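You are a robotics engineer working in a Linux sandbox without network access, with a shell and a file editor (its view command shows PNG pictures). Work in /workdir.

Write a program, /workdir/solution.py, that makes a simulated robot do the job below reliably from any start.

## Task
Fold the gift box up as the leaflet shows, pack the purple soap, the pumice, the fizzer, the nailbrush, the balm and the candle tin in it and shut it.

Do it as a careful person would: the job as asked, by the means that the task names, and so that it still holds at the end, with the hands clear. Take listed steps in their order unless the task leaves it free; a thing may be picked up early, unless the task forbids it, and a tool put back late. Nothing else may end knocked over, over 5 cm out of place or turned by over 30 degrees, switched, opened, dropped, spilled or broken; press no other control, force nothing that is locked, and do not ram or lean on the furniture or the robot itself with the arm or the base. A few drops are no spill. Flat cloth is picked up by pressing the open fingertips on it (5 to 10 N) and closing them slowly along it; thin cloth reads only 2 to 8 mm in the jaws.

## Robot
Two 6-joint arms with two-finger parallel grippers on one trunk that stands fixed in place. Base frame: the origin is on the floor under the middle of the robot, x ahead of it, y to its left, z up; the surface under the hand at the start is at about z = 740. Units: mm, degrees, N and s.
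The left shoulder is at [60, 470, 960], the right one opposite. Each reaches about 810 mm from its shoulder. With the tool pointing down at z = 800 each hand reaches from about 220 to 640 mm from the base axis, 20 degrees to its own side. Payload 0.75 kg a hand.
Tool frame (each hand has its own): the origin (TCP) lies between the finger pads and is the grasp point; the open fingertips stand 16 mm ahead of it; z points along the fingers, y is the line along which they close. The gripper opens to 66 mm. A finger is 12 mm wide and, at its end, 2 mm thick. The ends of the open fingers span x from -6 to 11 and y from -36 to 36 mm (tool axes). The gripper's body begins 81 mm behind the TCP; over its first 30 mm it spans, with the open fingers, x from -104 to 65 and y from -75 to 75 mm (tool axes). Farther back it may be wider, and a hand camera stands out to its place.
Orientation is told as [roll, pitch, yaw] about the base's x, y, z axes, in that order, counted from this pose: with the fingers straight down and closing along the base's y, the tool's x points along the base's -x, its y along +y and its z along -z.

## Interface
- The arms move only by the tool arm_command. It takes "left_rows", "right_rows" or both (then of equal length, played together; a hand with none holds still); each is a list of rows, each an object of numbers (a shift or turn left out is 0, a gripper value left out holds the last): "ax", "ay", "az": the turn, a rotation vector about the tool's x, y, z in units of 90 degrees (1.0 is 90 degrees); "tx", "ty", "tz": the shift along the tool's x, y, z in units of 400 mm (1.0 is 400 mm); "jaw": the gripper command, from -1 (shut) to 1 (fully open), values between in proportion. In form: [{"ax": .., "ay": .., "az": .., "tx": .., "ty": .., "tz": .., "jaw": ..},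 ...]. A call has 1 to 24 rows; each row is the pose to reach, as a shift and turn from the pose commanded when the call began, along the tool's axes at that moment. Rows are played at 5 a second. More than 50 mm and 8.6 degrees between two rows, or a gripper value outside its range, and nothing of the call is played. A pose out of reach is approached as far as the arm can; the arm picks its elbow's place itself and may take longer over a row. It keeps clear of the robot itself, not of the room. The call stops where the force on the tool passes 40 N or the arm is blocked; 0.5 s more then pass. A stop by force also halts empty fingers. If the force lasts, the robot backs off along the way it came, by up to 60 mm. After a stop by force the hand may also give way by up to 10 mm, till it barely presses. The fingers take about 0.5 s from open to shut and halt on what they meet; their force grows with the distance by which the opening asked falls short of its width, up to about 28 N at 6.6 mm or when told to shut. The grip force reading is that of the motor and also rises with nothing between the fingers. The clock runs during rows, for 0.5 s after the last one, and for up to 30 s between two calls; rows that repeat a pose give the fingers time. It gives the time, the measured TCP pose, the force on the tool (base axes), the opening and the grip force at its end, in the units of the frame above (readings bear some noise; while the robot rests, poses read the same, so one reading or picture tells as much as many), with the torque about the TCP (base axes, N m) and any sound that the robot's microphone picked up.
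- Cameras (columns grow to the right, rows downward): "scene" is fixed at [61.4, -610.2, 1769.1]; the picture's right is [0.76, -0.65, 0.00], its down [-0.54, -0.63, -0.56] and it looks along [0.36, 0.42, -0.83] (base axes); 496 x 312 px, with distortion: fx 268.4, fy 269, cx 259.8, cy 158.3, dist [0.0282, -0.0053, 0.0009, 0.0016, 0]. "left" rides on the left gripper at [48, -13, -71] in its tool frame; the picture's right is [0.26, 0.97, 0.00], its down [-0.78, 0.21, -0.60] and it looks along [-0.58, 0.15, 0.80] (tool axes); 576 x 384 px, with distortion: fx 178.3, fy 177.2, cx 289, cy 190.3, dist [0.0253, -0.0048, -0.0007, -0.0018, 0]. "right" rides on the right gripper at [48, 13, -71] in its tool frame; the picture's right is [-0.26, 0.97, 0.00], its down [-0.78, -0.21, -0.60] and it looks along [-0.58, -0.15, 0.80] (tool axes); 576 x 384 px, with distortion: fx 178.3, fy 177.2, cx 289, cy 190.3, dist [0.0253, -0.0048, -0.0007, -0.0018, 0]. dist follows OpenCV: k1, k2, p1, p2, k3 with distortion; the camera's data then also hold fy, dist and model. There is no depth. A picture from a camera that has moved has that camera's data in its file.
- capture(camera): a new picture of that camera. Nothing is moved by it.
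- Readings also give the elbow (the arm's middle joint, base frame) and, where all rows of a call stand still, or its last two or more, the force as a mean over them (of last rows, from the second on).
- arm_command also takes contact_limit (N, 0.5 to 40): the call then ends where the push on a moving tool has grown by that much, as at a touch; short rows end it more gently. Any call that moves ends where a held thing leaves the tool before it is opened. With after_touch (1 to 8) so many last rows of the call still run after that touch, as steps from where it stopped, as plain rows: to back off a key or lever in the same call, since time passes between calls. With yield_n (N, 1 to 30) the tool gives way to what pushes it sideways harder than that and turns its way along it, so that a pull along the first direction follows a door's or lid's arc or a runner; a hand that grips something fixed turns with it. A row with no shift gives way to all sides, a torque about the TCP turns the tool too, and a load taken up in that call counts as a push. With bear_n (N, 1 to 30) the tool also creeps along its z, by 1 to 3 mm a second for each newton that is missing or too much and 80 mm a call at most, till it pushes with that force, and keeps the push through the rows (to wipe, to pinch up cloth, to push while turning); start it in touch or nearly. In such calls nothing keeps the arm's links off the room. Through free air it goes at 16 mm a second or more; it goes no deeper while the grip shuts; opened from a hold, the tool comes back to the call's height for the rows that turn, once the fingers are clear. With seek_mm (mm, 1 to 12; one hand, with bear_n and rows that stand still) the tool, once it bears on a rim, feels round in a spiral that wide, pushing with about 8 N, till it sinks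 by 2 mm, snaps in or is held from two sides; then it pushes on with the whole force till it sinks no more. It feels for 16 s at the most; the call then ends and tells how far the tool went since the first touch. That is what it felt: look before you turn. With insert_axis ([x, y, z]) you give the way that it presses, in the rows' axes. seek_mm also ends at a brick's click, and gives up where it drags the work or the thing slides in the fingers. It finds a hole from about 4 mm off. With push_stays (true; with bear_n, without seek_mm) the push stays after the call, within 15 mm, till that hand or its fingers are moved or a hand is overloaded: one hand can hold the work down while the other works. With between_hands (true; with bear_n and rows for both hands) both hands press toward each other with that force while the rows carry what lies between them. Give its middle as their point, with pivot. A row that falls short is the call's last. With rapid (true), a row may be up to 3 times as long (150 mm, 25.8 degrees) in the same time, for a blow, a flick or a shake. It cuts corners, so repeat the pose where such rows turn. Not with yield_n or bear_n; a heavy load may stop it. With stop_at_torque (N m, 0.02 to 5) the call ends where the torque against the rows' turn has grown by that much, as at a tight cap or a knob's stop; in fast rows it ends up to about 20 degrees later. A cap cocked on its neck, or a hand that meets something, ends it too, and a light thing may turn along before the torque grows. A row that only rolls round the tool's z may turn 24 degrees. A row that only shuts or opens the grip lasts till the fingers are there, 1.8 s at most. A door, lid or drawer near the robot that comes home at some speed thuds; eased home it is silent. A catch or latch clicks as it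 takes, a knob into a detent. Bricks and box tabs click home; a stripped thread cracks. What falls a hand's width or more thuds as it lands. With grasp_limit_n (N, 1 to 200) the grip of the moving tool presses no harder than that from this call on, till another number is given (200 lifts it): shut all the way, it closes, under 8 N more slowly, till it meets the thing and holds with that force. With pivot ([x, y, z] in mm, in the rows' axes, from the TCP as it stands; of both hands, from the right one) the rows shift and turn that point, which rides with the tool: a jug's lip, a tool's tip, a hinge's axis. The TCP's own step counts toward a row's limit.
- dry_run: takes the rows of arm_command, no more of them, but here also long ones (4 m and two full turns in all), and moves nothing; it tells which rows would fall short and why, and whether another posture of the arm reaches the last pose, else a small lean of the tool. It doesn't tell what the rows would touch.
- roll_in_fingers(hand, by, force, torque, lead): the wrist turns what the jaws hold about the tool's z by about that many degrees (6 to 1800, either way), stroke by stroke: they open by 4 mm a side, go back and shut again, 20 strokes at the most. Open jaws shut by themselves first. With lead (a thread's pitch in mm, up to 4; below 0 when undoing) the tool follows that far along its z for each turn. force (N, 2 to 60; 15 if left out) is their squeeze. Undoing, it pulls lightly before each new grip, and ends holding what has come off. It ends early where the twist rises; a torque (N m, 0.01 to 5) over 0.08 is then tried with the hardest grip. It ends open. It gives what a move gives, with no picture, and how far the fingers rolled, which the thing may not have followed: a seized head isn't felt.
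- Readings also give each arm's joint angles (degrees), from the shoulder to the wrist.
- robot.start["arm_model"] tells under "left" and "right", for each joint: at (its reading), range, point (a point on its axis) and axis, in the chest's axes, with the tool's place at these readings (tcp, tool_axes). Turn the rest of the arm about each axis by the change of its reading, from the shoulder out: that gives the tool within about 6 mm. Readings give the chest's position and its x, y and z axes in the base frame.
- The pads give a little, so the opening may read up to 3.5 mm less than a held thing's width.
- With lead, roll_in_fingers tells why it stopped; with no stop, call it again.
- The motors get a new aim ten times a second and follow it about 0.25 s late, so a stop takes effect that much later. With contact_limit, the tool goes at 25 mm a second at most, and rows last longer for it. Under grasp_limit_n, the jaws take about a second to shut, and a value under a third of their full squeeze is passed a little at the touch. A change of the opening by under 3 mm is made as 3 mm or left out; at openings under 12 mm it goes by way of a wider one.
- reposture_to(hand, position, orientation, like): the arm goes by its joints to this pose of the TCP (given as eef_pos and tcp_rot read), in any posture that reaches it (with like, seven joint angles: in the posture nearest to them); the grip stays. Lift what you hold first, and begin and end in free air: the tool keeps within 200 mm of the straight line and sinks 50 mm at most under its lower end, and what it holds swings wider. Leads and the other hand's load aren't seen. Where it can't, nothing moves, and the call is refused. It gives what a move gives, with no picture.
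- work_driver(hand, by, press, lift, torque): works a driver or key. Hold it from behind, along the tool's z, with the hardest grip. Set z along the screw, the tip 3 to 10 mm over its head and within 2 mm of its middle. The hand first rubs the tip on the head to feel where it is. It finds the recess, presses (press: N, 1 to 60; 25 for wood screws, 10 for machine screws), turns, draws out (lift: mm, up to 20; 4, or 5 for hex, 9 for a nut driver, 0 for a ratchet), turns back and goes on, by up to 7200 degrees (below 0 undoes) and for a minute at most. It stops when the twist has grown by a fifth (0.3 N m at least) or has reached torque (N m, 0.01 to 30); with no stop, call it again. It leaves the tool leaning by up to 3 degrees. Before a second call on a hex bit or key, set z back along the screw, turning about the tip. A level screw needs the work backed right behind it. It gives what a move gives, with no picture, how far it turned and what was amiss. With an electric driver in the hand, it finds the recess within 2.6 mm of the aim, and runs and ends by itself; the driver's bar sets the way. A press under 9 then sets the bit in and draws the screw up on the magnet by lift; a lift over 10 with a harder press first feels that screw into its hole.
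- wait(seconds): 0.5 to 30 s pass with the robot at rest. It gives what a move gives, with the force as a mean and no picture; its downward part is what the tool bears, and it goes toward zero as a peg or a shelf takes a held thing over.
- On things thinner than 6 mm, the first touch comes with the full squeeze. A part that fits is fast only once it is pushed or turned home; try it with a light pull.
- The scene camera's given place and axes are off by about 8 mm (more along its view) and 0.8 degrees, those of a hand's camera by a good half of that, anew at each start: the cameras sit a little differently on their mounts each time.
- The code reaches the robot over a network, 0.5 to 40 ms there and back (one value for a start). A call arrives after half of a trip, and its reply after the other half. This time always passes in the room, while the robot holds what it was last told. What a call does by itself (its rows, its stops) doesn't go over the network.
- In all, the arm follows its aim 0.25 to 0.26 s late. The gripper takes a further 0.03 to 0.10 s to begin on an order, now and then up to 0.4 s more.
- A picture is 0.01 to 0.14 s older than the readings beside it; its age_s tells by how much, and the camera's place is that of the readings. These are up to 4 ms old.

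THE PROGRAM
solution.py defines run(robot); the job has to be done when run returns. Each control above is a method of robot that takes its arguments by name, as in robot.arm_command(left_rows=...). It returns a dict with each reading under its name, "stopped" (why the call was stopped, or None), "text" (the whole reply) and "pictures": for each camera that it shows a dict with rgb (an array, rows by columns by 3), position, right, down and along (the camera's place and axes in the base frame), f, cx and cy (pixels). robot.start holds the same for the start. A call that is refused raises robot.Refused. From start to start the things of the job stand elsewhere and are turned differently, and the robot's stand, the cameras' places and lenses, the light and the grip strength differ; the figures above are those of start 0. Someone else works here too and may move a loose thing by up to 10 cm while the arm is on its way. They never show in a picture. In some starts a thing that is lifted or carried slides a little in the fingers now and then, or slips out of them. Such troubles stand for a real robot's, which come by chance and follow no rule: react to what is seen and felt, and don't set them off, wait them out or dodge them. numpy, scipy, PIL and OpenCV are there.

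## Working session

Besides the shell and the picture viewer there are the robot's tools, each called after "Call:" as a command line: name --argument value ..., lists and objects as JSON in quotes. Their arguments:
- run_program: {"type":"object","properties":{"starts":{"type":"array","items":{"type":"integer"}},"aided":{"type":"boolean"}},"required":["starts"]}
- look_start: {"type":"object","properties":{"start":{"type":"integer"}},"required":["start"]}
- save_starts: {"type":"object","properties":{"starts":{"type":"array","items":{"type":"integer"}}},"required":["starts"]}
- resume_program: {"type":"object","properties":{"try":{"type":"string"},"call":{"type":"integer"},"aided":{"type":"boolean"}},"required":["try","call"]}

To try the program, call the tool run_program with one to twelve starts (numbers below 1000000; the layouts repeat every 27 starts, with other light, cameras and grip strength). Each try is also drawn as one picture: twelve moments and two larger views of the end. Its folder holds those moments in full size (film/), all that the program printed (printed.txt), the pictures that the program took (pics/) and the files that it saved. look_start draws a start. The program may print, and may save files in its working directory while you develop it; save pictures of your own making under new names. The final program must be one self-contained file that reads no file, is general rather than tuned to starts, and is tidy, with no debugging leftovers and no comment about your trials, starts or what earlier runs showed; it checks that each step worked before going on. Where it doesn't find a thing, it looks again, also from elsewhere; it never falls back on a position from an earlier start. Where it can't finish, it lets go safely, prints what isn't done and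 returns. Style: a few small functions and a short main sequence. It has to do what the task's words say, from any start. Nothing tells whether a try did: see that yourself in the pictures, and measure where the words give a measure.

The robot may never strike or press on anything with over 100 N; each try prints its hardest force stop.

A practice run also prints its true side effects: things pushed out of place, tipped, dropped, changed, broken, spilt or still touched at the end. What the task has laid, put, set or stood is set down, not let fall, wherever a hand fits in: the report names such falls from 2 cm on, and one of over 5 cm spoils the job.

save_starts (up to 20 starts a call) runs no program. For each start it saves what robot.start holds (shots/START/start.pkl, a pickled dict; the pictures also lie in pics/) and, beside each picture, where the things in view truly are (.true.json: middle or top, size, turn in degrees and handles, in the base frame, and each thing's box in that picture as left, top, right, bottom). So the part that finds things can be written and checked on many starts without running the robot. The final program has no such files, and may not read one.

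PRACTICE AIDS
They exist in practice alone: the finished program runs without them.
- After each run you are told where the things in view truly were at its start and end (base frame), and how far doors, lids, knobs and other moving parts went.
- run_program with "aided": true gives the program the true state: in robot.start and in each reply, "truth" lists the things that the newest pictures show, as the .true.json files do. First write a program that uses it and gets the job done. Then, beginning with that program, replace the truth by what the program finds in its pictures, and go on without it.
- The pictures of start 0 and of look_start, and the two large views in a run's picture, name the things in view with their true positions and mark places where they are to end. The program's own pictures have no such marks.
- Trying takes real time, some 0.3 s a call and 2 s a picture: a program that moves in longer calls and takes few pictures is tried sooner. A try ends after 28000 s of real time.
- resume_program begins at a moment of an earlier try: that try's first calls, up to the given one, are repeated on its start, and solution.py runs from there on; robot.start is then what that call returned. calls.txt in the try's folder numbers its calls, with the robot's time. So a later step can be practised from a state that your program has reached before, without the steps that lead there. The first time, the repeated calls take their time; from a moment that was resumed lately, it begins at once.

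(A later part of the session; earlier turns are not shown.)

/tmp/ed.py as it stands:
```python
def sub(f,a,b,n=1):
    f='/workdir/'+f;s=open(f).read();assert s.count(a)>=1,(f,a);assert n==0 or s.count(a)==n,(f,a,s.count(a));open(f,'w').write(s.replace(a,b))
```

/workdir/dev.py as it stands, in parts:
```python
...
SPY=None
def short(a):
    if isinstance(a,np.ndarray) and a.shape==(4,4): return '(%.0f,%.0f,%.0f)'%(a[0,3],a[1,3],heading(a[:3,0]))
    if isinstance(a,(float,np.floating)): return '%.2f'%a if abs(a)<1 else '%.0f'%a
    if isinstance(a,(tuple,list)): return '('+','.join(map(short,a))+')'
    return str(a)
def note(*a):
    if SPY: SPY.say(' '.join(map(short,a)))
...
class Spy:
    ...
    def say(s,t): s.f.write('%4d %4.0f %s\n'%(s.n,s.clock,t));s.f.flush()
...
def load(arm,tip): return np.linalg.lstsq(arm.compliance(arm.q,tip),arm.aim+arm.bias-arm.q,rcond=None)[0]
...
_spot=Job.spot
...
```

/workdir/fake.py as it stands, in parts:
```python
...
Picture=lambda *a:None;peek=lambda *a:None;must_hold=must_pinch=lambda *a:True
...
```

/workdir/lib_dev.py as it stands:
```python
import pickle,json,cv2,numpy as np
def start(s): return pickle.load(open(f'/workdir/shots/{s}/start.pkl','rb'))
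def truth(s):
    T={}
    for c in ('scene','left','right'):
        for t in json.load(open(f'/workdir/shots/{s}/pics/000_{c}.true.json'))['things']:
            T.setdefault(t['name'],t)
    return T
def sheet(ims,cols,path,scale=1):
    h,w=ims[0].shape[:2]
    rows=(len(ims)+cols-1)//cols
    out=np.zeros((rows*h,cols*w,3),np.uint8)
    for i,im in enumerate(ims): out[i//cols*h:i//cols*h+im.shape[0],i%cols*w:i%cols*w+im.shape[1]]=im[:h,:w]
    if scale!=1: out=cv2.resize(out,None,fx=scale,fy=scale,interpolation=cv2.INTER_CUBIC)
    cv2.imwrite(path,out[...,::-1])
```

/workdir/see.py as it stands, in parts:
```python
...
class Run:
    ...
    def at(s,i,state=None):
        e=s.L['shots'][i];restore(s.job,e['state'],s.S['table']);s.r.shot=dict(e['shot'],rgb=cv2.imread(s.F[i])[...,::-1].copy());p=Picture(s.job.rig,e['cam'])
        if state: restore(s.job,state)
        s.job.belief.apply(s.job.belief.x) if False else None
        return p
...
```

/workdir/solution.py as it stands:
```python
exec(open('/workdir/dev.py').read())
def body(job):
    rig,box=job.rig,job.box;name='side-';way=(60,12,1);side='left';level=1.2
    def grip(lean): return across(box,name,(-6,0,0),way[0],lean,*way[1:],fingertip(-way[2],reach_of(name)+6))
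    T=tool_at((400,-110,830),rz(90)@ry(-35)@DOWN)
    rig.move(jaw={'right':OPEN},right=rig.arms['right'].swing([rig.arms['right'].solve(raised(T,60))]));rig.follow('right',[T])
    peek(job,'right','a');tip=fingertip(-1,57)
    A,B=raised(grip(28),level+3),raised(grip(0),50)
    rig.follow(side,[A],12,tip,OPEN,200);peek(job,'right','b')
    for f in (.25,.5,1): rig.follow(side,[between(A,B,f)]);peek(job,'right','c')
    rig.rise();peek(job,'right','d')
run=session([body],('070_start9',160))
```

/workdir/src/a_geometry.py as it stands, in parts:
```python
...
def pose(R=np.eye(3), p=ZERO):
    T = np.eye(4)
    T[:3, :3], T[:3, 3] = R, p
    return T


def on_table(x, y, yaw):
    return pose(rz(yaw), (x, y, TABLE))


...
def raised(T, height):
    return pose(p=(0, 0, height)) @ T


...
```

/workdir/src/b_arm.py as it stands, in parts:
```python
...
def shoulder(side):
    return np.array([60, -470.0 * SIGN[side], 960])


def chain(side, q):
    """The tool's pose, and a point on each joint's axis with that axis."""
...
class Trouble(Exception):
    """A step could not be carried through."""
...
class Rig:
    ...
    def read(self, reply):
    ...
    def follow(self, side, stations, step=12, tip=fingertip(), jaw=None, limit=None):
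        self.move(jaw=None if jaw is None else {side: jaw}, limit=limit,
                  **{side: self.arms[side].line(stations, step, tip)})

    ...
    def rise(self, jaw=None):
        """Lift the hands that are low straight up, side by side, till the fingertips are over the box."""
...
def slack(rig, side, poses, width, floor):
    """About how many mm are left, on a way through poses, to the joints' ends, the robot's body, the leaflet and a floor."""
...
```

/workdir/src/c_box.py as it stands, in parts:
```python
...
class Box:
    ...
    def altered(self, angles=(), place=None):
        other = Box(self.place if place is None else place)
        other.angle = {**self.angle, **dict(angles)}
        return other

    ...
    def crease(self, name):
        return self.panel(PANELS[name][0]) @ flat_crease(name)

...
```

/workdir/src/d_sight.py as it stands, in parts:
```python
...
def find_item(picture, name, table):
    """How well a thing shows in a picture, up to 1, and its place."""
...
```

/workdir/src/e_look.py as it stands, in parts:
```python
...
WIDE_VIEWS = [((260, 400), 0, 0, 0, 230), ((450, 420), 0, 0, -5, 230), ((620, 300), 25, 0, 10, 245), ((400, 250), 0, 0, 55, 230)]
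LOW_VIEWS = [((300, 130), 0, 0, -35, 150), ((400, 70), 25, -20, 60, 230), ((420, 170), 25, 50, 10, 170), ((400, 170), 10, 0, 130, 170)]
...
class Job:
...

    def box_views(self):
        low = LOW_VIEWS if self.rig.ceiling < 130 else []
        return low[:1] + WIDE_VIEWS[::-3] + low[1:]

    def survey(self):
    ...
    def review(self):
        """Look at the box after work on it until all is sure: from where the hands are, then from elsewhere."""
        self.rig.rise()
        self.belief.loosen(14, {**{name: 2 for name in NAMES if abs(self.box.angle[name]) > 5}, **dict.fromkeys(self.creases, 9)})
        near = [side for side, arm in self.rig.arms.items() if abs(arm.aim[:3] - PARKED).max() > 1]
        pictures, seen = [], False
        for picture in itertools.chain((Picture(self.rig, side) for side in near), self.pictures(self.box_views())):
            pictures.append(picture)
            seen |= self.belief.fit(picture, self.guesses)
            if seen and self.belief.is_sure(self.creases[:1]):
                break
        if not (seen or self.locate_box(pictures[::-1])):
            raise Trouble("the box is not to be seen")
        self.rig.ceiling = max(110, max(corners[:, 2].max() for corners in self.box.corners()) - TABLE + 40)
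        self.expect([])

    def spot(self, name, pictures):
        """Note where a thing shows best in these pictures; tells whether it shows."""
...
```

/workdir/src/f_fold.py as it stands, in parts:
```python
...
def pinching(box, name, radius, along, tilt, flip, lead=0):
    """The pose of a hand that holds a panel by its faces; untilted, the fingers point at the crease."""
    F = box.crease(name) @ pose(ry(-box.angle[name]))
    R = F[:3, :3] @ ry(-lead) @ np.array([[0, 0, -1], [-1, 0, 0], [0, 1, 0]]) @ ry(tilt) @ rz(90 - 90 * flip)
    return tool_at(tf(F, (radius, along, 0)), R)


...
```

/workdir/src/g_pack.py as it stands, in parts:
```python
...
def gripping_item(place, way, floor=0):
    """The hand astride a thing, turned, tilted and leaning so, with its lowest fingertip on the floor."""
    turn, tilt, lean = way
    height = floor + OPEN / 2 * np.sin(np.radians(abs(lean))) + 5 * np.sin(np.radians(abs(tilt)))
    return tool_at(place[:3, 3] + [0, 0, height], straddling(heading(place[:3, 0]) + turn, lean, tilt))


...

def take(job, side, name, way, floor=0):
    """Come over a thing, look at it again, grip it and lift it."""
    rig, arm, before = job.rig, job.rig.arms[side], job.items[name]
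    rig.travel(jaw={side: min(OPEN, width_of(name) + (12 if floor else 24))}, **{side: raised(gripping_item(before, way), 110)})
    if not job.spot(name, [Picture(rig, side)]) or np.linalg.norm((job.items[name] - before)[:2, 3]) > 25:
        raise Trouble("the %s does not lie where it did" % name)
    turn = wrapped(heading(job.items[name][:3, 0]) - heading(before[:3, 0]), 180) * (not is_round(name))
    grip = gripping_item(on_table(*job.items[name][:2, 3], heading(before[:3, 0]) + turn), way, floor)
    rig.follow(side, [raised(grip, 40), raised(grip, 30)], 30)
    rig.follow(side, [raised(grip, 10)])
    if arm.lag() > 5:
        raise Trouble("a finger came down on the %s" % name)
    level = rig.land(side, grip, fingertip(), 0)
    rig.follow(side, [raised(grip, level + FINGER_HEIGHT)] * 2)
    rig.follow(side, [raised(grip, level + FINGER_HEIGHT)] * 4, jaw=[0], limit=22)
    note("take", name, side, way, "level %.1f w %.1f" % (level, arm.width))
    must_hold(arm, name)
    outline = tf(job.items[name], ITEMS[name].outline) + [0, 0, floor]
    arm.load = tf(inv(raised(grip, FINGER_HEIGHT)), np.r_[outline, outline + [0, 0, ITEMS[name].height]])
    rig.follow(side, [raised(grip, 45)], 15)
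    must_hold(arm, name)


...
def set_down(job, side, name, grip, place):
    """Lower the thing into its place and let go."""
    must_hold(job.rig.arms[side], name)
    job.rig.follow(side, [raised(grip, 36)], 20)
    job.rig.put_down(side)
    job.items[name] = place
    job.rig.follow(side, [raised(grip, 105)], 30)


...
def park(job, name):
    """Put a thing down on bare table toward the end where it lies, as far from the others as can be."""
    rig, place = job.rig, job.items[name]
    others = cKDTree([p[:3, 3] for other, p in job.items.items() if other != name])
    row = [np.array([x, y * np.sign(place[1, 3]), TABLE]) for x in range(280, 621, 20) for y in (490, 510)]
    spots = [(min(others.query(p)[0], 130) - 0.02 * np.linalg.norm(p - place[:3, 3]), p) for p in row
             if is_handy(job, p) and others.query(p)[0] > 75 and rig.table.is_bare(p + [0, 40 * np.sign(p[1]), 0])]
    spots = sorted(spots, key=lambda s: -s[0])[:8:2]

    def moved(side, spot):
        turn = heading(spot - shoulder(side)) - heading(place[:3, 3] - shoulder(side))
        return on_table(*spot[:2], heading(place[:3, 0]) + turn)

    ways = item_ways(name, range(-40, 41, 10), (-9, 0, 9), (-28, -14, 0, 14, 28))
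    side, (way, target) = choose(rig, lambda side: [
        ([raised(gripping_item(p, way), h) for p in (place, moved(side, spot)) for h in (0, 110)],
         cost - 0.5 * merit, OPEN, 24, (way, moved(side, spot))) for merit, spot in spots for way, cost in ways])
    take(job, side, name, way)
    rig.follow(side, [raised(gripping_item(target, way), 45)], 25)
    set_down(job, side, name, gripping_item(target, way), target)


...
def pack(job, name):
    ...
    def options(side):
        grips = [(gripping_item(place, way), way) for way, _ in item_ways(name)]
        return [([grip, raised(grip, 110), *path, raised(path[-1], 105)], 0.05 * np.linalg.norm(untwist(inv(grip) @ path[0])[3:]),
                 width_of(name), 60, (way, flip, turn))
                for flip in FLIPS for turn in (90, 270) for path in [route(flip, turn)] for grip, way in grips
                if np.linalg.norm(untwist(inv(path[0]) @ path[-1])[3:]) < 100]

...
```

```bash
cd /workdir; cat dev.py fake.py see.py vw.py; cat /tmp/ed.py
```

```text
"""dev harness: loads src/*.py into one namespace, logs belief against truth"""
import glob,pickle,sys,time,copy,traceback,os
import numpy as np
np.set_printoptions(precision=1,suppress=True,linewidth=250)
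SPY=None
def short(a):
    if isinstance(a,np.ndarray) and a.shape==(4,4): return '(%.0f,%.0f,%.0f)'%(a[0,3],a[1,3],heading(a[:3,0]))
    if isinstance(a,(float,np.floating)): return '%.2f'%a if abs(a)<1 else '%.0f'%a
    if isinstance(a,(tuple,list)): return '('+','.join(map(short,a))+')'
    return str(a)
def note(*a):
    if SPY: SPY.say(' '.join(map(short,a)))
for f in sorted(glob.glob(os.environ.get('SRC','/workdir/src')+'/*.py')): exec(compile(open(f).read(),f,'exec'))
TRUE={'front wall':'front','wall top':'rim','inner wall':'inner','back wall':'back','lid':'lid','lid flap':'flap'}
for a,m in (('left','-'),('right','+')):
    TRUE.update({a+' side':'side'+m,a+' lid wing':'wing'+m,a+' back ear':'back ear'+m,a+' front ear':'front ear'+m})
def abbr(k): return k.replace('front ear','fe').replace('back ear','be').replace('side','s').replace('wing','w')
def dump(job):
    r=job.rig
    return pickle.dumps(dict(arms={k:a.__dict__ for k,a in r.arms.items()},rig=dict(ceiling=r.ceiling,clicks=r.clicks),box=job.box.__dict__,belief=dict(x=job.belief.x,cover=job.belief.cover),job={k:v for k,v in job.__dict__.items() if k not in('rig','box','belief')}))
def restore(job,b,table=None):
    d=pickle.loads(b)
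    for k,a in d['arms'].items(): job.rig.arms[k].__dict__.update(a)
    job.rig.__dict__.update(d['rig']);job.box.__dict__.update(d['box']);job.belief.__dict__.update(d['belief']);job.__dict__.update(d['job'])
    if table: job.rig.table=Table.__new__(Table);job.rig.table.__dict__.update(table)
class Spy:
    def __init__(s,robot):
        s._r=robot;s.start=robot.start;s.Refused=getattr(robot,'Refused',Exception);s.n=0;s.marks={};s.fits=[];s.things={};s.ang={};s.fresh=set();s.trace=[];s.clock=0;s.job=None;s.npic=0;s.f=open('log.txt','w');s.last='';s.take(robot.start)
    def say(s,t): s.f.write('%4d %4.0f %s\n'%(s.n,s.clock,t));s.f.flush()
    def take(s,r):
        if 'clock' in r: s.clock=r['clock']
        if r.get('truth'):
            s.fresh=set()
            for t in r['truth']:
                n=t['name'].replace('gift box ','');s.things[n]=t;s.fresh.add(TRUE.get(n,n))
                if n in TRUE: s.ang[TRUE[n]]=t["now"]
        for l in r.get('text','').split('\n'):
            if 'heard' in l: s.say('! '+l[:150])
    def __getattr__(s,name):
        def call(**kw):
            r=getattr(s._r,name)(**kw);s.n+=1;s.take(r)
            if 'clock' in r and s.job: s.trace.append((s.n,name,{k:np.r_[a.aim,a.bias,a.offset,a.flex] for k,a in s.job.rig.arms.items()},{k:v for k,v in r.items() if k not in('pictures','truth','text')}))
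            if name=='capture':
                s.npic+=1;c=kw['camera'];r['pictures'][c]['index']=s.npic;p=r['pictures'][c]
                s.shots[s.npic]=dict(cam=c,call=s.n,shot={k:v for k,v in p.items() if k!='rgb'},ang=dict(s.ang),fresh=set(s.fresh),things=dict(s.things),state=dump(s.job))
            return r
        return call
    def place(s):
        b=s.things.get('gift box');return on_table(*b['centre'][:2],b['yaw']) if b else np.eye(4)
    def truth(s):
        b=s.things.get('gift box',{})
        return '%s%s%s '%('' if 'gift box' in s.fresh else '?',short(s.place()),' tilt%s'%b['tilt'] if b.get('tilt') else '')+' '.join('%s=%.0f'%(abbr(k),v) for k,v in s.ang.items() if abs(v)>1.5 and k in s.fresh)
    def save(s):
        t=s.job.rig.table
        pickle.dump(dict(marks=s.marks,table=t and t.__dict__),open('states.pkl','wb'));pickle.dump(dict(shots=s.shots,fits=s.fits,trace=s.trace),open('log.pkl','wb'))
def mark(job,what):
    s=SPY;s.marks[s.n]=(what,dump(job),dict(s.ang),dict(s.things));s.last=what
    s.say('== %s | box %s %s'%(what,short(job.box.place),' '.join('%s=%.0f'%(abbr(k),v) for k,v in job.box.angle.items() if abs(v)>1.5)))
def load(arm,tip): return np.linalg.lstsq(arm.compliance(arm.q,tip),arm.aim+arm.bias-arm.q,rcond=None)[0]
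def peek(job,side,tag):
    s=SPY;s.capture(camera=side);a=job.rig.arms[side];F=s.place();tip=fingertip()
    s.say('peek %s #%d %s | %s p%s e%s L%s w%.1f'%(tag,s.npic,s.truth(),side,tf(inv(F)@a.now(),tip).round(0),F[:3,:3].T@(tf(a.now(),tip)-tf(a.goal(),tip)),F[:3,:3].T@load(a,tip),a.width))
_fit=Belief.fit
def fit(B,picture,guesses=({},),fingers=False):
    s=SPY
    if not s: return _fit(B,picture,guesses,fingers)
    before=dump(s.job);ok=_fit(B,picture,guesses,fingers);i=picture.shot.get('index',0);who=sys._getframe(1).f_code.co_name
    s.fits.append(dict(index=i,state=before,guesses=guesses,fingers=fingers,ok=ok,who=who,after=dump(s.job)))
    e=s.shots[i];b=e['things'].get('gift box');sd=np.sqrt(np.diag(B.cover));o='fit %s #%d %s %s%s %s'%(who,i,picture.arm.side[0],'ok' if ok else 'BAD',' BAFFLED'*int(B.baffled),max(B.last)[1:])
    if not fingers and b:
        T=on_table(*b['centre'][:2],b['yaw']);o+=' err%s%s%s'%(short(on_table(*(B.box.place-T)[:2,3],B.box.yaw()-b['yaw'])),'' if 'gift box' in e['fresh'] else '?',' tilt%s'%b['tilt'] if b.get('tilt') else '')
        for k in NAMES[1:]:
            d=B.box.angle[k]-e['ang'].get(k,0)
            if k in s.job.creases or (abs(d)>4 and k in e['fresh']): o+=' %s=%.0f~%.1f/%.0f%s'%(abbr(k),B.box.angle[k],sd[B.ANGLES+NAMES.index(k)-1],e['ang'].get(k,0),'' if k in e['fresh'] else '?')
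    s.say(o);return ok
Belief.fit=fit
_spot=Job.spot
def spot(job,name,pictures):
    global note
    keep=note;seen=[];note=lambda *a:seen.append(a);ok=_spot(job,name,pictures);note=keep;s=SPY;t=s.things.get(name)
    s.say('spot %s %s %.2f %s #%d true %s%s%s'%(name,'ok' if ok else 'BAD',seen[-1 if ok else 0][2],short(seen[-1 if ok else 0][3]),s.npic,t and short(on_table(*t['centre'][:2],t['yaw'])),'' if name in s.fresh else '?',t and ' z%.0f tilt%s'%(t['centre'][2],t.get('tilt'))))
    return ok
Job.spot=spot
def session(steps=None,resume=None):
    def run(robot):
        global SPY
        s=SPY=Spy(robot);s.shots={}
        if resume: s.start=dict(s.start,pictures=pickle.load(open('/workdir/shots/0/start.pkl','rb'))['pictures'])
        job=s.job=Job(s);t0=time.process_time()
        if resume:
            d=pickle.load(open('/workdir/runs/%s/states.pkl'%resume[0],'rb'));s.n=resume[1];what,b,ang,things=d['marks'][max(k for k in d['marks'] if k<=s.n)];restore(job,b,d['table']);s.ang={**ang,**s.ang};s.things={**things,**s.things}
            if s.n not in d['marks']:
                for n,_,A,_ in pickle.load(open('/workdir/runs/%s/log.pkl'%resume[0],'rb'))['trace']:
                    for k,a in job.rig.arms.items():
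                        if n<=s.n: a.aim,a.bias,a.offset,a.flex=A[k].reshape(4,6);a.told=a.command();a.jaw=s.start[k+'_width']
            clicks=job.rig.clicks;job.rig.read(s.start);job.rig.clicks=clicks
        try:
            for step in steps or [Job.survey]+STEPS: step(job)
            print('DONE',end=' ')
        except Exception as e:
            s.say(traceback.format_exc()[-900:]);print('FAILED at',s.last,':',repr(e)[:100],end=' ')
        try: steps or job.rig.free();steps or job.rig.travel()
        except Exception as e: s.say(repr(e))
        print('t=%.0f cpu=%.0f'%(s.clock,time.process_time()-t0));s.save()
    return run
"""offline run of the plan on a robot that goes where it is told; perception is stubbed"""
import os,sys;os.makedirs('/tmp/fk',exist_ok=True);os.chdir('/tmp/fk');sys.path.insert(0,'/workdir')
from lib_dev import start,truth
exec(open('/workdir/dev.py').read())
class Fake:
    class Refused(Exception): pass
    def __init__(s,n):
        s.start=dict(start(n));s.truth=truth(n);s.T={k:pose(Rotation.from_euler('xyz',s.start[k+'_tcp_rot'],degrees=True).as_matrix()@DOWN,s.start[k+'_eef_pos']) for k in SIGN};s.w={k:66 for k in SIGN};s.t=0;s.n=0;s.warned=set()
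    def rep(s):
        r=dict(clock=s.t,stopped=None,text='',pictures=s.start['pictures'])
        for k,T in s.T.items():
            a=SPY.job.rig.arms[k];T=fk(k,a.aim)
            r.update({k+'_eef_pos':T[:3,3],k+'_tcp_rot':Rotation.from_matrix(T[:3,:3]@DOWN).as_euler('xyz',degrees=True),k+'_joint angles':np.insert(ik(k,T),2,0),k+'_width':s.w[k]+25*(a.jaw>5),k+'_finger_force':10,k+'_ft_force':ZERO})
        return r
    def warn(s,what,*a):
        f=sys._getframe(2);st=[]
        while f: st.append(f.f_code.co_name if f.f_code.co_name in("call","move","follow","arm_command") else "%s:%d"%(f.f_code.co_name,f.f_lineno));f=f.f_back
        st=[x for x in st if x not in('call','move','follow','arm_command')][:2];key=(what,SPY.last,st[0])
        if key not in s.warned: s.warned.add(key);SPY.say('WARN %s %s %s %s'%(what,SPY.last,st,a))
    def arm_command(s,**kw):
        s.n+=1;T0=dict(s.T);n=max(len(kw.get(k+'_rows',[])) for k in SIGN);s.t+=n*.2+.5;job=SPY.job
        tree=cKDTree(np.concatenate([tf(job.box.panel(k),OUTLINE[1][OUTLINE[0]==i]) for i,k in enumerate(NAMES)]))
        for i in range(n):
            for k in SIGN:
                if k+'_rows' not in kw: continue
                r=kw[k+'_rows'][i];T=T0[k]@twist(np.array([r[a] for a in('tx','ty','tz','ax','ay','az')])*np.repeat([400,90],3));d=untwist(inv(s.T[k])@T)
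                if np.linalg.norm(d[:3])>50 or np.linalg.norm(d[3:])>8.6 or abs(r['jaw'])>1: s.warn('LONG ROW',k,d)
                s.T[k]=T;s.w[k]=(r['jaw']+1)*33
                P=tf(T,hand_points(s.w[k]))
                if np.maximum(P[:,0]-178,P[:,2]-835).min()<0: s.warn('ROBOT',k)
                if job.rig.gap(P).min()<5: s.warn('LEAFLET',k)
                g=tree.query(P[:len(GRIPPER_BODY)],distance_upper_bound=12)[0].min()
                if g<8 and any(w in SPY.last for w in('pack','put')): s.warn('BOX',k,round(g))
            g=cKDTree(tf(s.T['left'],hand_points(s.w['left']))).query(tf(s.T['right'],hand_points(s.w['right'])),distance_upper_bound=20)[0].min()
            if g<18: s.warn('GAP',round(g))
        return s.rep()
    def reposture_to(s,hand,position,orientation,like): s.n+=1;s.t+=1;s.T[hand]=pose(Rotation.from_euler('xyz',orientation,degrees=True).as_matrix()@DOWN,position);return s.rep()
    def wait(s,seconds): s.t+=seconds;s.n+=1;return s.rep()
rng=np.random.default_rng(int(os.environ.get('SEED',0)))
def survey(job):
    T=SPY._r.truth
    for p in job.pictures(WIDE_VIEWS[1::-1]+WIDE_VIEWS+LOW_VIEWS): pass
    b=T['gift box'];job.box.place=on_table(*b['centre'][:2],b['yaw'])
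    for i,n in enumerate(ITEMS):
        t=T.get(n,dict(centre=[300,500*(1 if i<3 else -1)],yaw=0));job.items[n]=on_table(*t['centre'][:2],0 if is_round(n) else t['yaw'])
    t=job.rig.table=Table.__new__(Table);G=grid(t.CORNER,(850,620),8);t.bare=np.ones(G.shape[:2],np.float32)
    x0=max(600,max(c[:,0].max() for c in job.box.corners())+20);L=(G[...,0]>x0)&(abs(G[...,1])<300)
    for p in job.items.values():
        if p[0,3]>x0-60: L&=G[...,1]*np.sign(p[1,3])<abs(p[1,3])-70
    t.gaps=np.minimum(cv2.distanceTransform(np.uint8(~L),cv2.DIST_L2,5)*8,120)
def review(job):
    job.rig.rise();box=job.box
    g=dict(job.guesses[-1] if len(job.guesses)<3 or job.guesses[-1].get(job.creases[0])!=112 else job.guesses[-2]);box.angle.update(g)
    if True: d=rng.normal(size=3)*[7,7,2.5];box.place=on_table(*box.place[:2,3]+d[:2],box.yaw()+d[2])
    job.rig.ceiling=max(110,max(c[:,2].max() for c in box.corners())-TABLE+40);job.expect([])
def fit(B,p,guesses=({},),fingers=False):
    if len(guesses)==3: B.box.angle['back']=17
Job.survey=survey;Job.review=review;Job.check=lambda *a:None;Job.spot=lambda *a:True;Belief.fit=fit
Picture=lambda *a:None;peek=lambda *a:None;must_hold=must_pinch=lambda *a:True
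def seek(job,name): raise RuntimeError('seek '+name)
Job.seek=seek
_lock=lock_front
def lock_front(job,*a): job.rig.clicks=2;_lock(job,*a)
for n in map(int,sys.argv[1:]):
    os.makedirs('/tmp/fk/%d'%n,exist_ok=True);os.chdir('/tmp/fk/%d'%n);print(n,end=' ');session()(Fake(n));L=open('log.txt').read().split('\n')
    print('   carries:',[L[i-1].split('|')[0][13:].strip() for i,l in enumerate(L) if 'no room' in l],'parked',sum('== put' in l for l in L))
    for l in L:
        if 'WARN' in l or 'TROUBLE' in l: print('  ',l[:170])
"""offline perception harness"""
exec(open('/workdir/dev.py').read())
from lib_dev import sheet,start
from vw import files_of
class Rep:
    def __init__(s): s.start=start(0)
    def capture(s,camera): return dict(pictures={camera:s.shot})
class Run:
    def __init__(s,run):
        s.run=run.replace('.','_start');s.L=pickle.load(open('/workdir/runs/%s/log.pkl'%s.run,'rb'));s.S=pickle.load(open('/workdir/runs/%s/states.pkl'%s.run,'rb'));s.F=files_of(s.run);s.r=Rep();s.job=Job(s.r)
    def at(s,i,state=None):
        e=s.L['shots'][i];restore(s.job,e['state'],s.S['table']);s.r.shot=dict(e['shot'],rgb=cv2.imread(s.F[i])[...,::-1].copy());p=Picture(s.job.rig,e['cam'])
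        if state: restore(s.job,state)
        s.job.belief.apply(s.job.belief.x) if False else None
        return p
def draw(p,box=None,text='',pts=()):
    im=p.shot['rgb'].copy();im[p.clear<.5]=im[p.clear<.5]//2+np.uint8([0,30,0])
    if box:
        E=p.box_edges(box)
        for q in p.project(E[0]) if len(E[0]) else []: cv2.circle(im,tuple(np.int32(q+.5)),1,(0,255,255),-1)
    for P in pts: cv2.polylines(im,[np.int32(p.project(P))],True,(255,255,0),1)
    im=cv2.rotate(im,cv2.ROTATE_180);cv2.putText(im,text,(5,375),0,.6,(255,255,0),1);return im
"""vw.py run picture-numbers [cols scale]"""
import sys,glob,os
from lib_dev import *
def files_of(run): return [None]+sorted((f for f in glob.glob('/workdir/runs/'+run+'/pics/*.png') if not os.path.basename(f).startswith('000_')),key=lambda f:int(os.path.basename(f).split('_')[0]))
if __name__=='__main__':
  ims=[]
  for part in sys.argv[1].split('+'):
    run,ix=part.split(':');F=files_of(run if '_' in run else run.replace('.','_start'))
    for i in eval('['+ix+']'):
      im=cv2.rotate(cv2.imread(F[i])[...,::-1],cv2.ROTATE_180)
      im=(255*(im/255.)**.8).astype(np.uint8);cv2.putText(im,'%s #%d %s'%(run,i,os.path.basename(F[i])[:-4]),(5,378),0,.6,(255,255,0),1);ims.append(im)
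  sheet(ims,int(sys.argv[2]) if len(sys.argv)>2 else 3,'v/a.png',float(sys.argv[3]) if len(sys.argv)>3 else 0.75)
def sub(f,a,b,n=1):
    f='/workdir/'+f;s=open(f).read();assert s.count(a)>=1,(f,a);assert n==0 or s.count(a)==n,(f,a,s.count(a));open(f,'w').write(s.replace(a,b))
```

```bash
cd /workdir; cat > /tmp/t1.py <<'E'
exec(open('/workdir/see.py').read())
ims=[]
for n in (0,18,21,22,26,9,19,12):
    S=pickle.load(open('/workdir/runs/070_start%d/states.pkl'%n,'rb'));t=S['table']
    im=np.uint8(np.stack([t['bare']*200,t['bare']*140,(t['gaps']==0)*255],-1))
    things=S['marks'][min(S['marks'])][3]
    im=cv2.resize(im,None,fx=3,fy=3,interpolation=cv2.INTER_NEAREST)
    for k in ITEMS:
        if k in things:
            c=things[k]['centre'];cv2.circle(im,(int((c[1]+620)/8*3),int((c[0]-150)/8*3)),8,(0,255,0),1)
    im=cv2.rotate(im,cv2.ROTATE_180);cv2.putText(im,str(n),(5,20),0,.6,(255,255,255),1);ims.append(im)
sheet(ims,3,'/workdir/v/a.png',0.8)
E
python3 /tmp/t1.py
```

```text
(no output)
```

View /workdir/v/a.png

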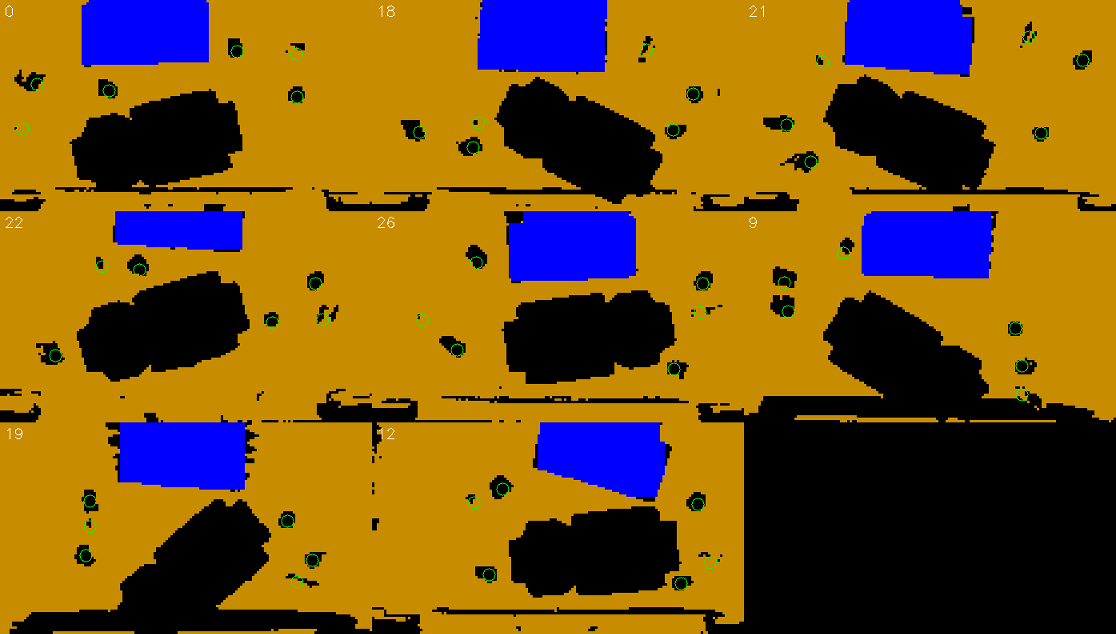

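```bash
cd /workdir; cat > /tmp/t2.py <<'E'
exec(open('/workdir/see.py').read())
from multiprocessing import Pool
def one(n):
    R=Run('070.%d'%n);m=R.S['marks'][min(R.S['marks'])];things=m[3];out=[]
    ps=[R.at(i,m[1]) for i in range(5,21)]
    for p in ps: p.arm=R.job.rig.arms[p.arm.side]
    for k in ITEMS:
        c=np.array(things[k]['centre'][:2]);F=[find_item(p,k,R.job.rig.table) for p in ps]
        good=sorted([s for s,P in F if np.linalg.norm(P[:2,3]-c)<25],reverse=True)
        bad=[(s,P) for s,P in F if np.linalg.norm(P[:2,3]-c)>=25 and s>0.25]
        sup=max([(sum(s2 for s2,P2 in bad if np.linalg.norm(P2[:2,3]-P[:2,3])<25),s,P[0,3],P[1,3]) for s,P in bad]+[(0,0,0,0)])
        out.append('%2d %-11s (%d,%d) true %s | false max %.2f support %.2f (%.0f,%.0f)'%(n,k,*c,' '.join('%.2f'%s for s in good),max([s for s,P in bad]+[0]),sup[0],*sup[2:]))
    return '\n'.join(out)
print('\n'.join(Pool(4).map(one,(0,18,21,22,26,9,19,12))))
E
nproc; time python3 /tmp/t2.py
```

```text
2
 0 pumice      (572,496) true 0.83 0.38 | false max 0.40 support 0.78 (542,260)
 0 purple soap (550,255) true 0.84 0.77 0.72 0.38 | false max 0.00 support 0.00 (0,0)
 0 balm        (423,543) true 0.87 | false max 0.45 support 1.34 (543,257)
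 0 nailbrush   (674,-369) true 0.85 0.81 0.60 | false max 0.60 support 0.60 (214,-630)
 0 candle tin  (529,-372) true 0.86 0.82 0.35 0.34 | false max 0.00 support 0.00 (0,0)
 0 fizzer      (681,-171) true 0.87 0.84 | false max 0.00 support 0.00 (0,0)
18 pumice      (413,460) true 0.90 0.58 | false max 0.41 support 1.17 (355,276)
18 purple soap (362,283) true 0.85 0.75 0.74 0.73 0.52 | false max 0.00 support 0.00 (0,0)
18 balm        (444,265) true 0.89 0.86 0.85 0.81 | false max 0.53 support 0.96 (358,281)
18 nailbrush   (686,-296) true 0.83 0.80 0.22 | false max 0.00 support 0.00 (0,0)
18 candle tin  (540,-451) true 0.86 0.83 0.25 | false max 0.00 support 0.00 (0,0)
18 fizzer      (421,-385) true 0.87 0.84 0.44 0.15 | false max 0.00 support 0.00 (0,0)
21 pumice      (436,478) true 0.89 0.49 | false max 0.33 support 0.67 (630,351)
21 purple soap (313,397) true 0.80 0.32 | false max 0.43 support 0.68 (337,363)
21 balm        (648,357) true 0.84 0.83 0.83 | false max 0.48 support 1.19 (307,396)
21 nailbrush   (730,-330) true 0.80 0.77 0.76 | false max 0.00 support 0.00 (0,0)
21 candle tin  (653,-510) true 0.84 0.74 | false max 0.00 support 0.00 (0,0)
21 fizzer      (411,-372) true 0.87 0.82 0.57 0.29 0.18 | false max 0.00 support 0.00 (0,0)
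22 pumice      (659,154) true 0.80 | false max 0.70 support 0.72 (385,427)
22 purple soap (373,434) true 0.71 0.56 0.16 | false max 0.00 support 0.00 (0,0)
22 balm        (668,279) true 0.88 0.87 | false max 0.54 support 0.83 (374,436)
22 nailbrush   (493,-457) true 0.86 0.82 | false max 0.33 support 0.33 (249,-62)
22 candle tin  (612,-432) true 0.86 0.76 0.25 | false max 0.00 support 0.00 (0,0)
22 fizzer      (483,-289) true 0.88 0.86 0.85 0.30 0.10 | false max 0.00 support 0.00 (0,0)
26 pumice      (683,271) true 0.81 0.79 | false max 0.40 support 0.40 (485,439)
26 purple soap (391,335) true 0.77 0.48 0.44 0.37 0.26 | false max 0.36 support 0.36 (427,364)
26 balm        (490,450) true 0.88 0.84 | false max 0.47 support 1.33 (398,336)
26 nailbrush   (516,-476) true 0.83 0.54 | false max 0.00 support 0.00 (0,0)
26 candle tin  (612,-482) true 0.85 0.74 0.25 | false max 0.00 support 0.00 (0,0)
26 fizzer      (328,-386) true 0.84 0.74 0.73 0.54 | false max 0.00 support 0.00 (0,0)
 9 pumice      (519,473) true 0.85 0.65 | false max 0.31 support 0.61 (714,276)
 9 purple soap (615,486) true 0.74 0.72 0.22 | false max 0.00 support 0.00 (0,0)
 9 balm        (713,289) true 0.84 0.82 | false max 0.34 support 0.68 (539,461)
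 9 nailbrush   (241,-308) true 0.69 0.45 0.17 | false max 0.35 support 0.35 (623,-632)
 9 candle tin  (337,-308) true 0.73 0.72 0.71 0.55 0.36 | false max 0.00 support 0.00 (0,0)
 9 fizzer      (464,-285) true 0.86 0.86 0.83 0.79 | false max 0.00 support 0.00 (0,0)
19 pumice      (409,332) true 0.83 0.70 0.69 0.47 0.23 0.12 | false max 0.36 support 0.36 (580,318)
19 purple soap (590,319) true 0.75 0.72 0.32 | false max 0.41 support 0.41 (535,308)
19 balm        (506,321) true 0.88 0.88 0.84 | false max 0.50 support 1.03 (378,318)
19 nailbrush   (323,-370) true 0.80 0.59 0.29 0.13 | false max 0.00 support 0.00 (0,0)
19 candle tin  (525,-338) true 0.77 0.72 0.25 0.17 | false max 0.00 support 0.00 (0,0)
19 fizzer      (394,-422) true 0.85 0.73 0.19 | false max 0.00 support 0.00 (0,0)
12 pumice      (346,228) true 0.86 0.82 0.73 0.50 | false max 0.42 support 1.14 (606,-295)
12 purple soap (631,183) true 0.63 0.56 | false max 0.00 support 0.00 (0,0)
12 balm        (587,279) true 0.83 0.83 0.46 | false max 0.50 support 1.14 (593,-310)
12 nailbrush   (387,-510) true 0.85 0.29 | false max 0.33 support 0.33 (717,576)
12 candle tin  (580,-466) true 0.85 0.81 0.71 | false max 0.00 support 0.00 (0,0)
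12 fizzer      (316,-410) true 0.86 0.55 0.34 0.28 | false max 0.00 support 0.00 (0,0)
real	0m21.775s
user	0m40.567s
sys	0m2.382s
```

```bash
cd /workdir; cat > /tmp/e1.py <<'E'
import sys;sys.path.insert(0,'/tmp')
from ed import sub
f='src/e_look.py'
sub(f,'''    def box_views(self):
        low = LOW_VIEWS if self.rig.ceiling < 130 else []
        return low[:1] + WIDE_VIEWS[::-3] + low[1:]
''','''    def look_about(self, views):
        """Pictures from where the hands have worked, then from these views and, if the box is low, from above it."""
        low = LOW_VIEWS if self.rig.ceiling < 130 else []
        yield from [Picture(self.rig, side) for side, arm in self.rig.arms.items() if abs(arm.aim[:3] - PARKED).max() > 1]
        yield from self.pictures(low[:1] + views + low[1:])
''')
sub(f,'''        near = [side for side, arm in self.rig.arms.items() if abs(arm.aim[:3] - PARKED).max() > 1]
        pictures, seen = [], False
        for picture in itertools.chain((Picture(self.rig, side) for side in near), self.pictures(self.box_views())):
''','''        pictures, seen = [], False
        for picture in self.look_about(WIDE_VIEWS[::-3]):
''')
s=open('/workdir/'+f).read()
i=s.index('    def spot(')
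s=s[:i]+'''    def spot(self, name, pictures, least=0.55):
        """Note where a thing shows best, looking no further once it shows clearly; tells whether it shows."""
        others, best = [place[:2, 3] for other, place in self.items.items() if other != name], least
        for picture in pictures:
            score, place = find_item(picture, name, self.rig.table)
            note("spot", name, score, place)
            if score > best and all(np.linalg.norm(place[:2, 3] - other) > 20 for other in others):
                best, self.items[name] = score, place
            if best > 0.76:
                break
        return best > least

    def seek(self, name):
        self.rig.rise()
        if not self.spot(name, self.look_about(WIDE_VIEWS)):
            raise Trouble("the %s is not to be seen" % name)
'''
open('/workdir/'+f,'w').write(s)
f='src/g_pack.py'
sub(f,'''def take(job''','''def eyeing(grip):
    """The pose over a grip from which the thing is in view."""
    return raised(grip @ pose(p=(0, 0, -70)), 45)


def take(job''')
sub(f,"**{side: raised(gripping_item(before, way), 110)})\n    if not job.spot(name, [Picture(rig, side)]) or","**{side: eyeing(gripping_item(before, way))})\n    if not job.spot(name, [Picture(rig, side)], 0.42) or")
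sub(f,"([raised(gripping_item(p, way), h) for p in (place, moved(side, spot)) for h in (0, 110)],\n         cost","([eyeing(gripping_item(place, way))] + [raised(gripping_item(p, way), h) for p in (place, moved(side, spot)) for h in (0, 70)],\n         cost")
sub(f,"[grip, raised(grip, 110), *path,","[eyeing(grip), grip, *path,")
sub(f,"    job.rig.follow(side, [raised(grip, 105)], 30)","    job.rig.follow(side, [eyeing(grip)], 30)")
sub(f,"raised(path[-1], 105)]","eyeing(path[-1])]")
sub('dev.py','''def spot(job,name,pictures):
    global note
    keep=note;seen=[];note=lambda *a:seen.append(a);ok=_spot(job,name,pictures);note=keep;s=SPY;t=s.things.get(name)
    s.say('spot %s %s %.2f %s #%d true %s%s%s'%(name,'ok' if ok else 'BAD',seen[-1 if ok else 0][2],short(seen[-1 if ok else 0][3]),''','''def spot(job,name,pictures,*least):
    global note
    keep=note;seen=[];note=lambda *a:seen.append(a) if a[0]=='spot' else keep(*a)
    try: ok=_spot(job,name,pictures,*least)
    finally: note=keep
    s=SPY;t=s.things.get(name);b=max([a for a in seen if not ok or a[3] is job.items[name]],key=lambda a:a[2])
    s.say('spot %s %s %.2f %s #%d true %s%s%s'%(name,'ok' if ok else 'BAD',b[2],short(b[3]),''')
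E
python3 /tmp/e1.py; printf "exec(open('/workdir/dev.py').read())\nrun=session()\n" > solution.py; (time python3 fake.py 0 9 19 12) 2>&1 | tail -30 &  (python3 fake.py 5 23 22 26) 2>&1 | tail -30; wait
```

```text
5 FAILED at fold in the back ear- : Trouble('could not fold in the back ear-') t=527 cpu=10
   carries: ['fold in the back ear+', 'fold in the back ear-', 'fold in the back ear-', 'fold in the back ear-', 'fold in the back ear-', 'fold in the back ear-', 'fold in the back ear-', 'fold in the back ear-'] parked 5
23 FAILED at fold in the back ear- : Trouble('could not fold in the back ear-') t=497 cpu=10
   carries: ['fold in the back ear+', 'fold in the back ear-', 'fold in the back ear-', 'fold in the back ear-', 'fold in the back ear-', 'fold in the back ear-', 'fold in the back ear-', 'fold in the back ear-'] parked 5
    159  260 TROUBLE out of the right arm's reach
22 FAILED at put aside pumice : RuntimeError('seek pumice') t=71 cpu=2
   carries: ['put aside pumice'] parked 2
     41   66 TROUBLE no hand gets there
26 FAILED at put aside pumice : RuntimeError('seek pumice') t=36 cpu=1
   carries: ['put aside pumice'] parked 1
     23   34 TROUBLE no hand gets there
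0 FAILED at fold in the back ear- : Trouble('could not fold in the back ear-') t=481 cpu=8
   carries: ['fold in the back ear+', 'fold in the back ear-', 'fold in the back ear-', 'fold in the back ear-', 'fold in the back ear-', 'fold in the back ear-', 'fold in the back ear-', 'fold in the back ear-'] parked 3
9 FAILED at fold in the back ear+ : Trouble('could not fold in the back ear+') t=459 cpu=9
   carries: ['fold in the back ear+', 'fold in the back ear+', 'fold in the back ear+', 'fold in the back ear+', 'fold in the back ear+', 'fold in the back ear+', 'fold in the back ear+'] parked 4
19 FAILED at fold in the back ear- : Trouble('could not fold in the back ear-') t=469 cpu=9
   carries: ['fold in the back ear+', 'fold in the back ear-', 'fold in the back ear-', 'fold in the back ear-', 'fold in the back ear-', 'fold in the back ear-', 'fold in the back ear-', 'fold in the back ear-'] parked 4
    141  232 TROUBLE out of the right arm's reach
12 FAILED at fold in the back ear- : Trouble('could not fold in the back ear-') t=482 cpu=9
   carries: ['fold in the back ear+', 'fold in the back ear-', 'fold in the back ear-', 'fold in the back ear-', 'fold in the back ear-', 'fold in the back ear-', 'fold in the back ear-', 'fold in the back ear-'] parked 4

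real	0m36.570s
user	0m36.293s
sys	0m0.056s
```

```bash
cd /workdir; cat > /tmp/t3.py <<'E'
exec(open('/workdir/see.py').read())
R=Run('070.12');job=R.job;rig=job.rig
for a in rig.arms.values(): a.offset=np.zeros(6)
rig.table=None
for key,end in (('back ears','back'),('front ears','front')):
  for m in '+-':
    name=end+' ear'+m
    for start in (0,-15,-33):
        box=Box(on_table(*HOMES[key]));box.angle.update({'side+':88,'side-':88,name:start});up=np.sign(box.crease(name)[2,1]);wall=PANELS[name][0]
        out=[]
        for side in SIGN:
            for flip in FLIPS:
                P=[pinching(box.altered({name:a,wall:87}),name,44,6*up,90*up,flip) for a in np.linspace(start,152,6)]
                s=slack(rig,side,P,10,60);out.append('%s%+d %4.0f [%4.0f..%4.0f r%3.0f]'%(side[0],flip,s,ik(side,P[0])[5],ik(side,P[-1])[5],min(603-np.linalg.norm(T[:3,3]-T[:3,2]*HAND-shoulder(side)) for T in P)))
        print('%-10s %3d'%(name,start),' '.join(out))
E
python3 /tmp/t3.py; grep -h "^ *[0-9]* *[0-9]* ear\|== fold in" runs/070_start12/log.txt runs/070_start19/log.txt runs/070_start0/log.txt | cut -c1-170
```

```text
back ear+    0 l+1 -157 [ 126.. -73 r 50] l-1   30 [ -53.. 107 r 52] r+1 -147 [ -33.. 173 r-147] r-1 -141 [ 147..  -7 r-141]
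back ear+  -15 l+1 -154 [ 111.. -73 r 50] l-1   30 [ -68.. 107 r 52] r+1 -152 [ -18.. 173 r-152] r-1 -146 [ 161..  -7 r-146]
back ear+  -33 l+1 -150 [  93.. -73 r 50] l-1   30 [ -87.. 107 r 52] r+1 -155 [  -2.. 173 r-155] r-1 -148 [ 178..  -7 r-148]
back ear-    0 l+1  -20 [ -30..-180 r150] l-1   25 [ 149..   0 r143] r+1  -55 [ 162.. -50 r-56] r-1  -61 [ -18.. 130 r-63]
back ear-  -15 l+1  -20 [ -14..-180 r150] l-1   20 [ 166..   0 r143] r+1  -50 [ 148.. -50 r-57] r-1  -56 [ -32.. 130 r-64]
back ear-  -33 l+1  -20 [   6..-180 r150] l-1   -1 [-173..   0 r143] r+1  -42 [ 130.. -50 r-55] r-1  -46 [ -49.. 130 r-62]
front ear+   0 l+1 -141 [ 147..  -7 r-141] l-1 -147 [ -33.. 173 r-147] r+1   30 [ -53.. 107 r 52] r-1 -157 [ 126.. -73 r 50]
front ear+ -15 l+1 -146 [ 161..  -7 r-146] l-1 -152 [ -18.. 173 r-152] r+1   30 [ -68.. 107 r 52] r-1 -154 [ 111.. -73 r 50]
front ear+ -33 l+1 -148 [ 178..  -7 r-148] l-1 -155 [  -2.. 173 r-155] r+1   30 [ -87.. 107 r 52] r-1 -150 [  93.. -73 r 50]
front ear-   0 l+1  -61 [ -18.. 130 r-63] l-1  -55 [ 162.. -50 r-56] r+1   25 [ 149..   0 r143] r-1  -20 [ -30..-180 r150]
front ear- -15 l+1  -56 [ -32.. 130 r-64] l-1  -50 [ 148.. -50 r-57] r+1   20 [ 166..   0 r143] r-1  -20 [ -14..-180 r150]
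front ear- -33 l+1  -46 [ -49.. 130 r-62] l-1  -42 [ 130.. -50 r-55] r+1   -1 [-173..   0 r143] r-1  -20 [   6..-180 r150]
 257  410 == fold in the back ear+ | box (390,-57,2) inner=19 s+=87 s-=89
 271  431 == fold in the back ear+ | box (389,-58,2) inner=18 s+=87 s-=89
 291  461 == fold in the back ear+ | box (367,23,-0) inner=18 s+=86 s-=90
 303  489 ear back ear+ left -1 w 1.9
 308  498 == fold in the back ear- | box (365,23,-0) inner=18 s+=86 be+=89 s-=90
 320  525 ear back ear- left -1 w 1.9
 325  534 == fold in the front ear+ | box (365,22,-2) inner=17 s+=87 be+=89 s-=89 be-=89
 336  560 ear front ear+ right 1 w 1.9
 342  569 == fold in the front ear- | box (364,24,-2) inner=16 s+=86 be+=90 fe+=89 s-=86 be-=90
 271  428 == fold in the back ear+ | box (385,-51,1) inner=19 s+=86 s-=88
 284  451 == fold in the back ear+ | box (363,26,-0) inner=19 s+=86 s-=89
 297  485 ear back ear+ left -1 w 1.9
 302  493 == fold in the back ear- | box (362,24,0) inner=19 s+=85 be+=90 s-=88
 314  520 ear back ear- left -1 w 1.9
 319  528 == fold in the front ear+ | box (362,25,-1) inner=18 s+=86 be+=88 s-=88 be-=89
 330  555 ear front ear+ right 1 w 1.9
 336  564 == fold in the front ear- | box (360,26,-2) inner=17 s+=87 be+=90 fe+=88 s-=87 be-=90
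 347  589 ear front ear- right 1 w 1.9
```

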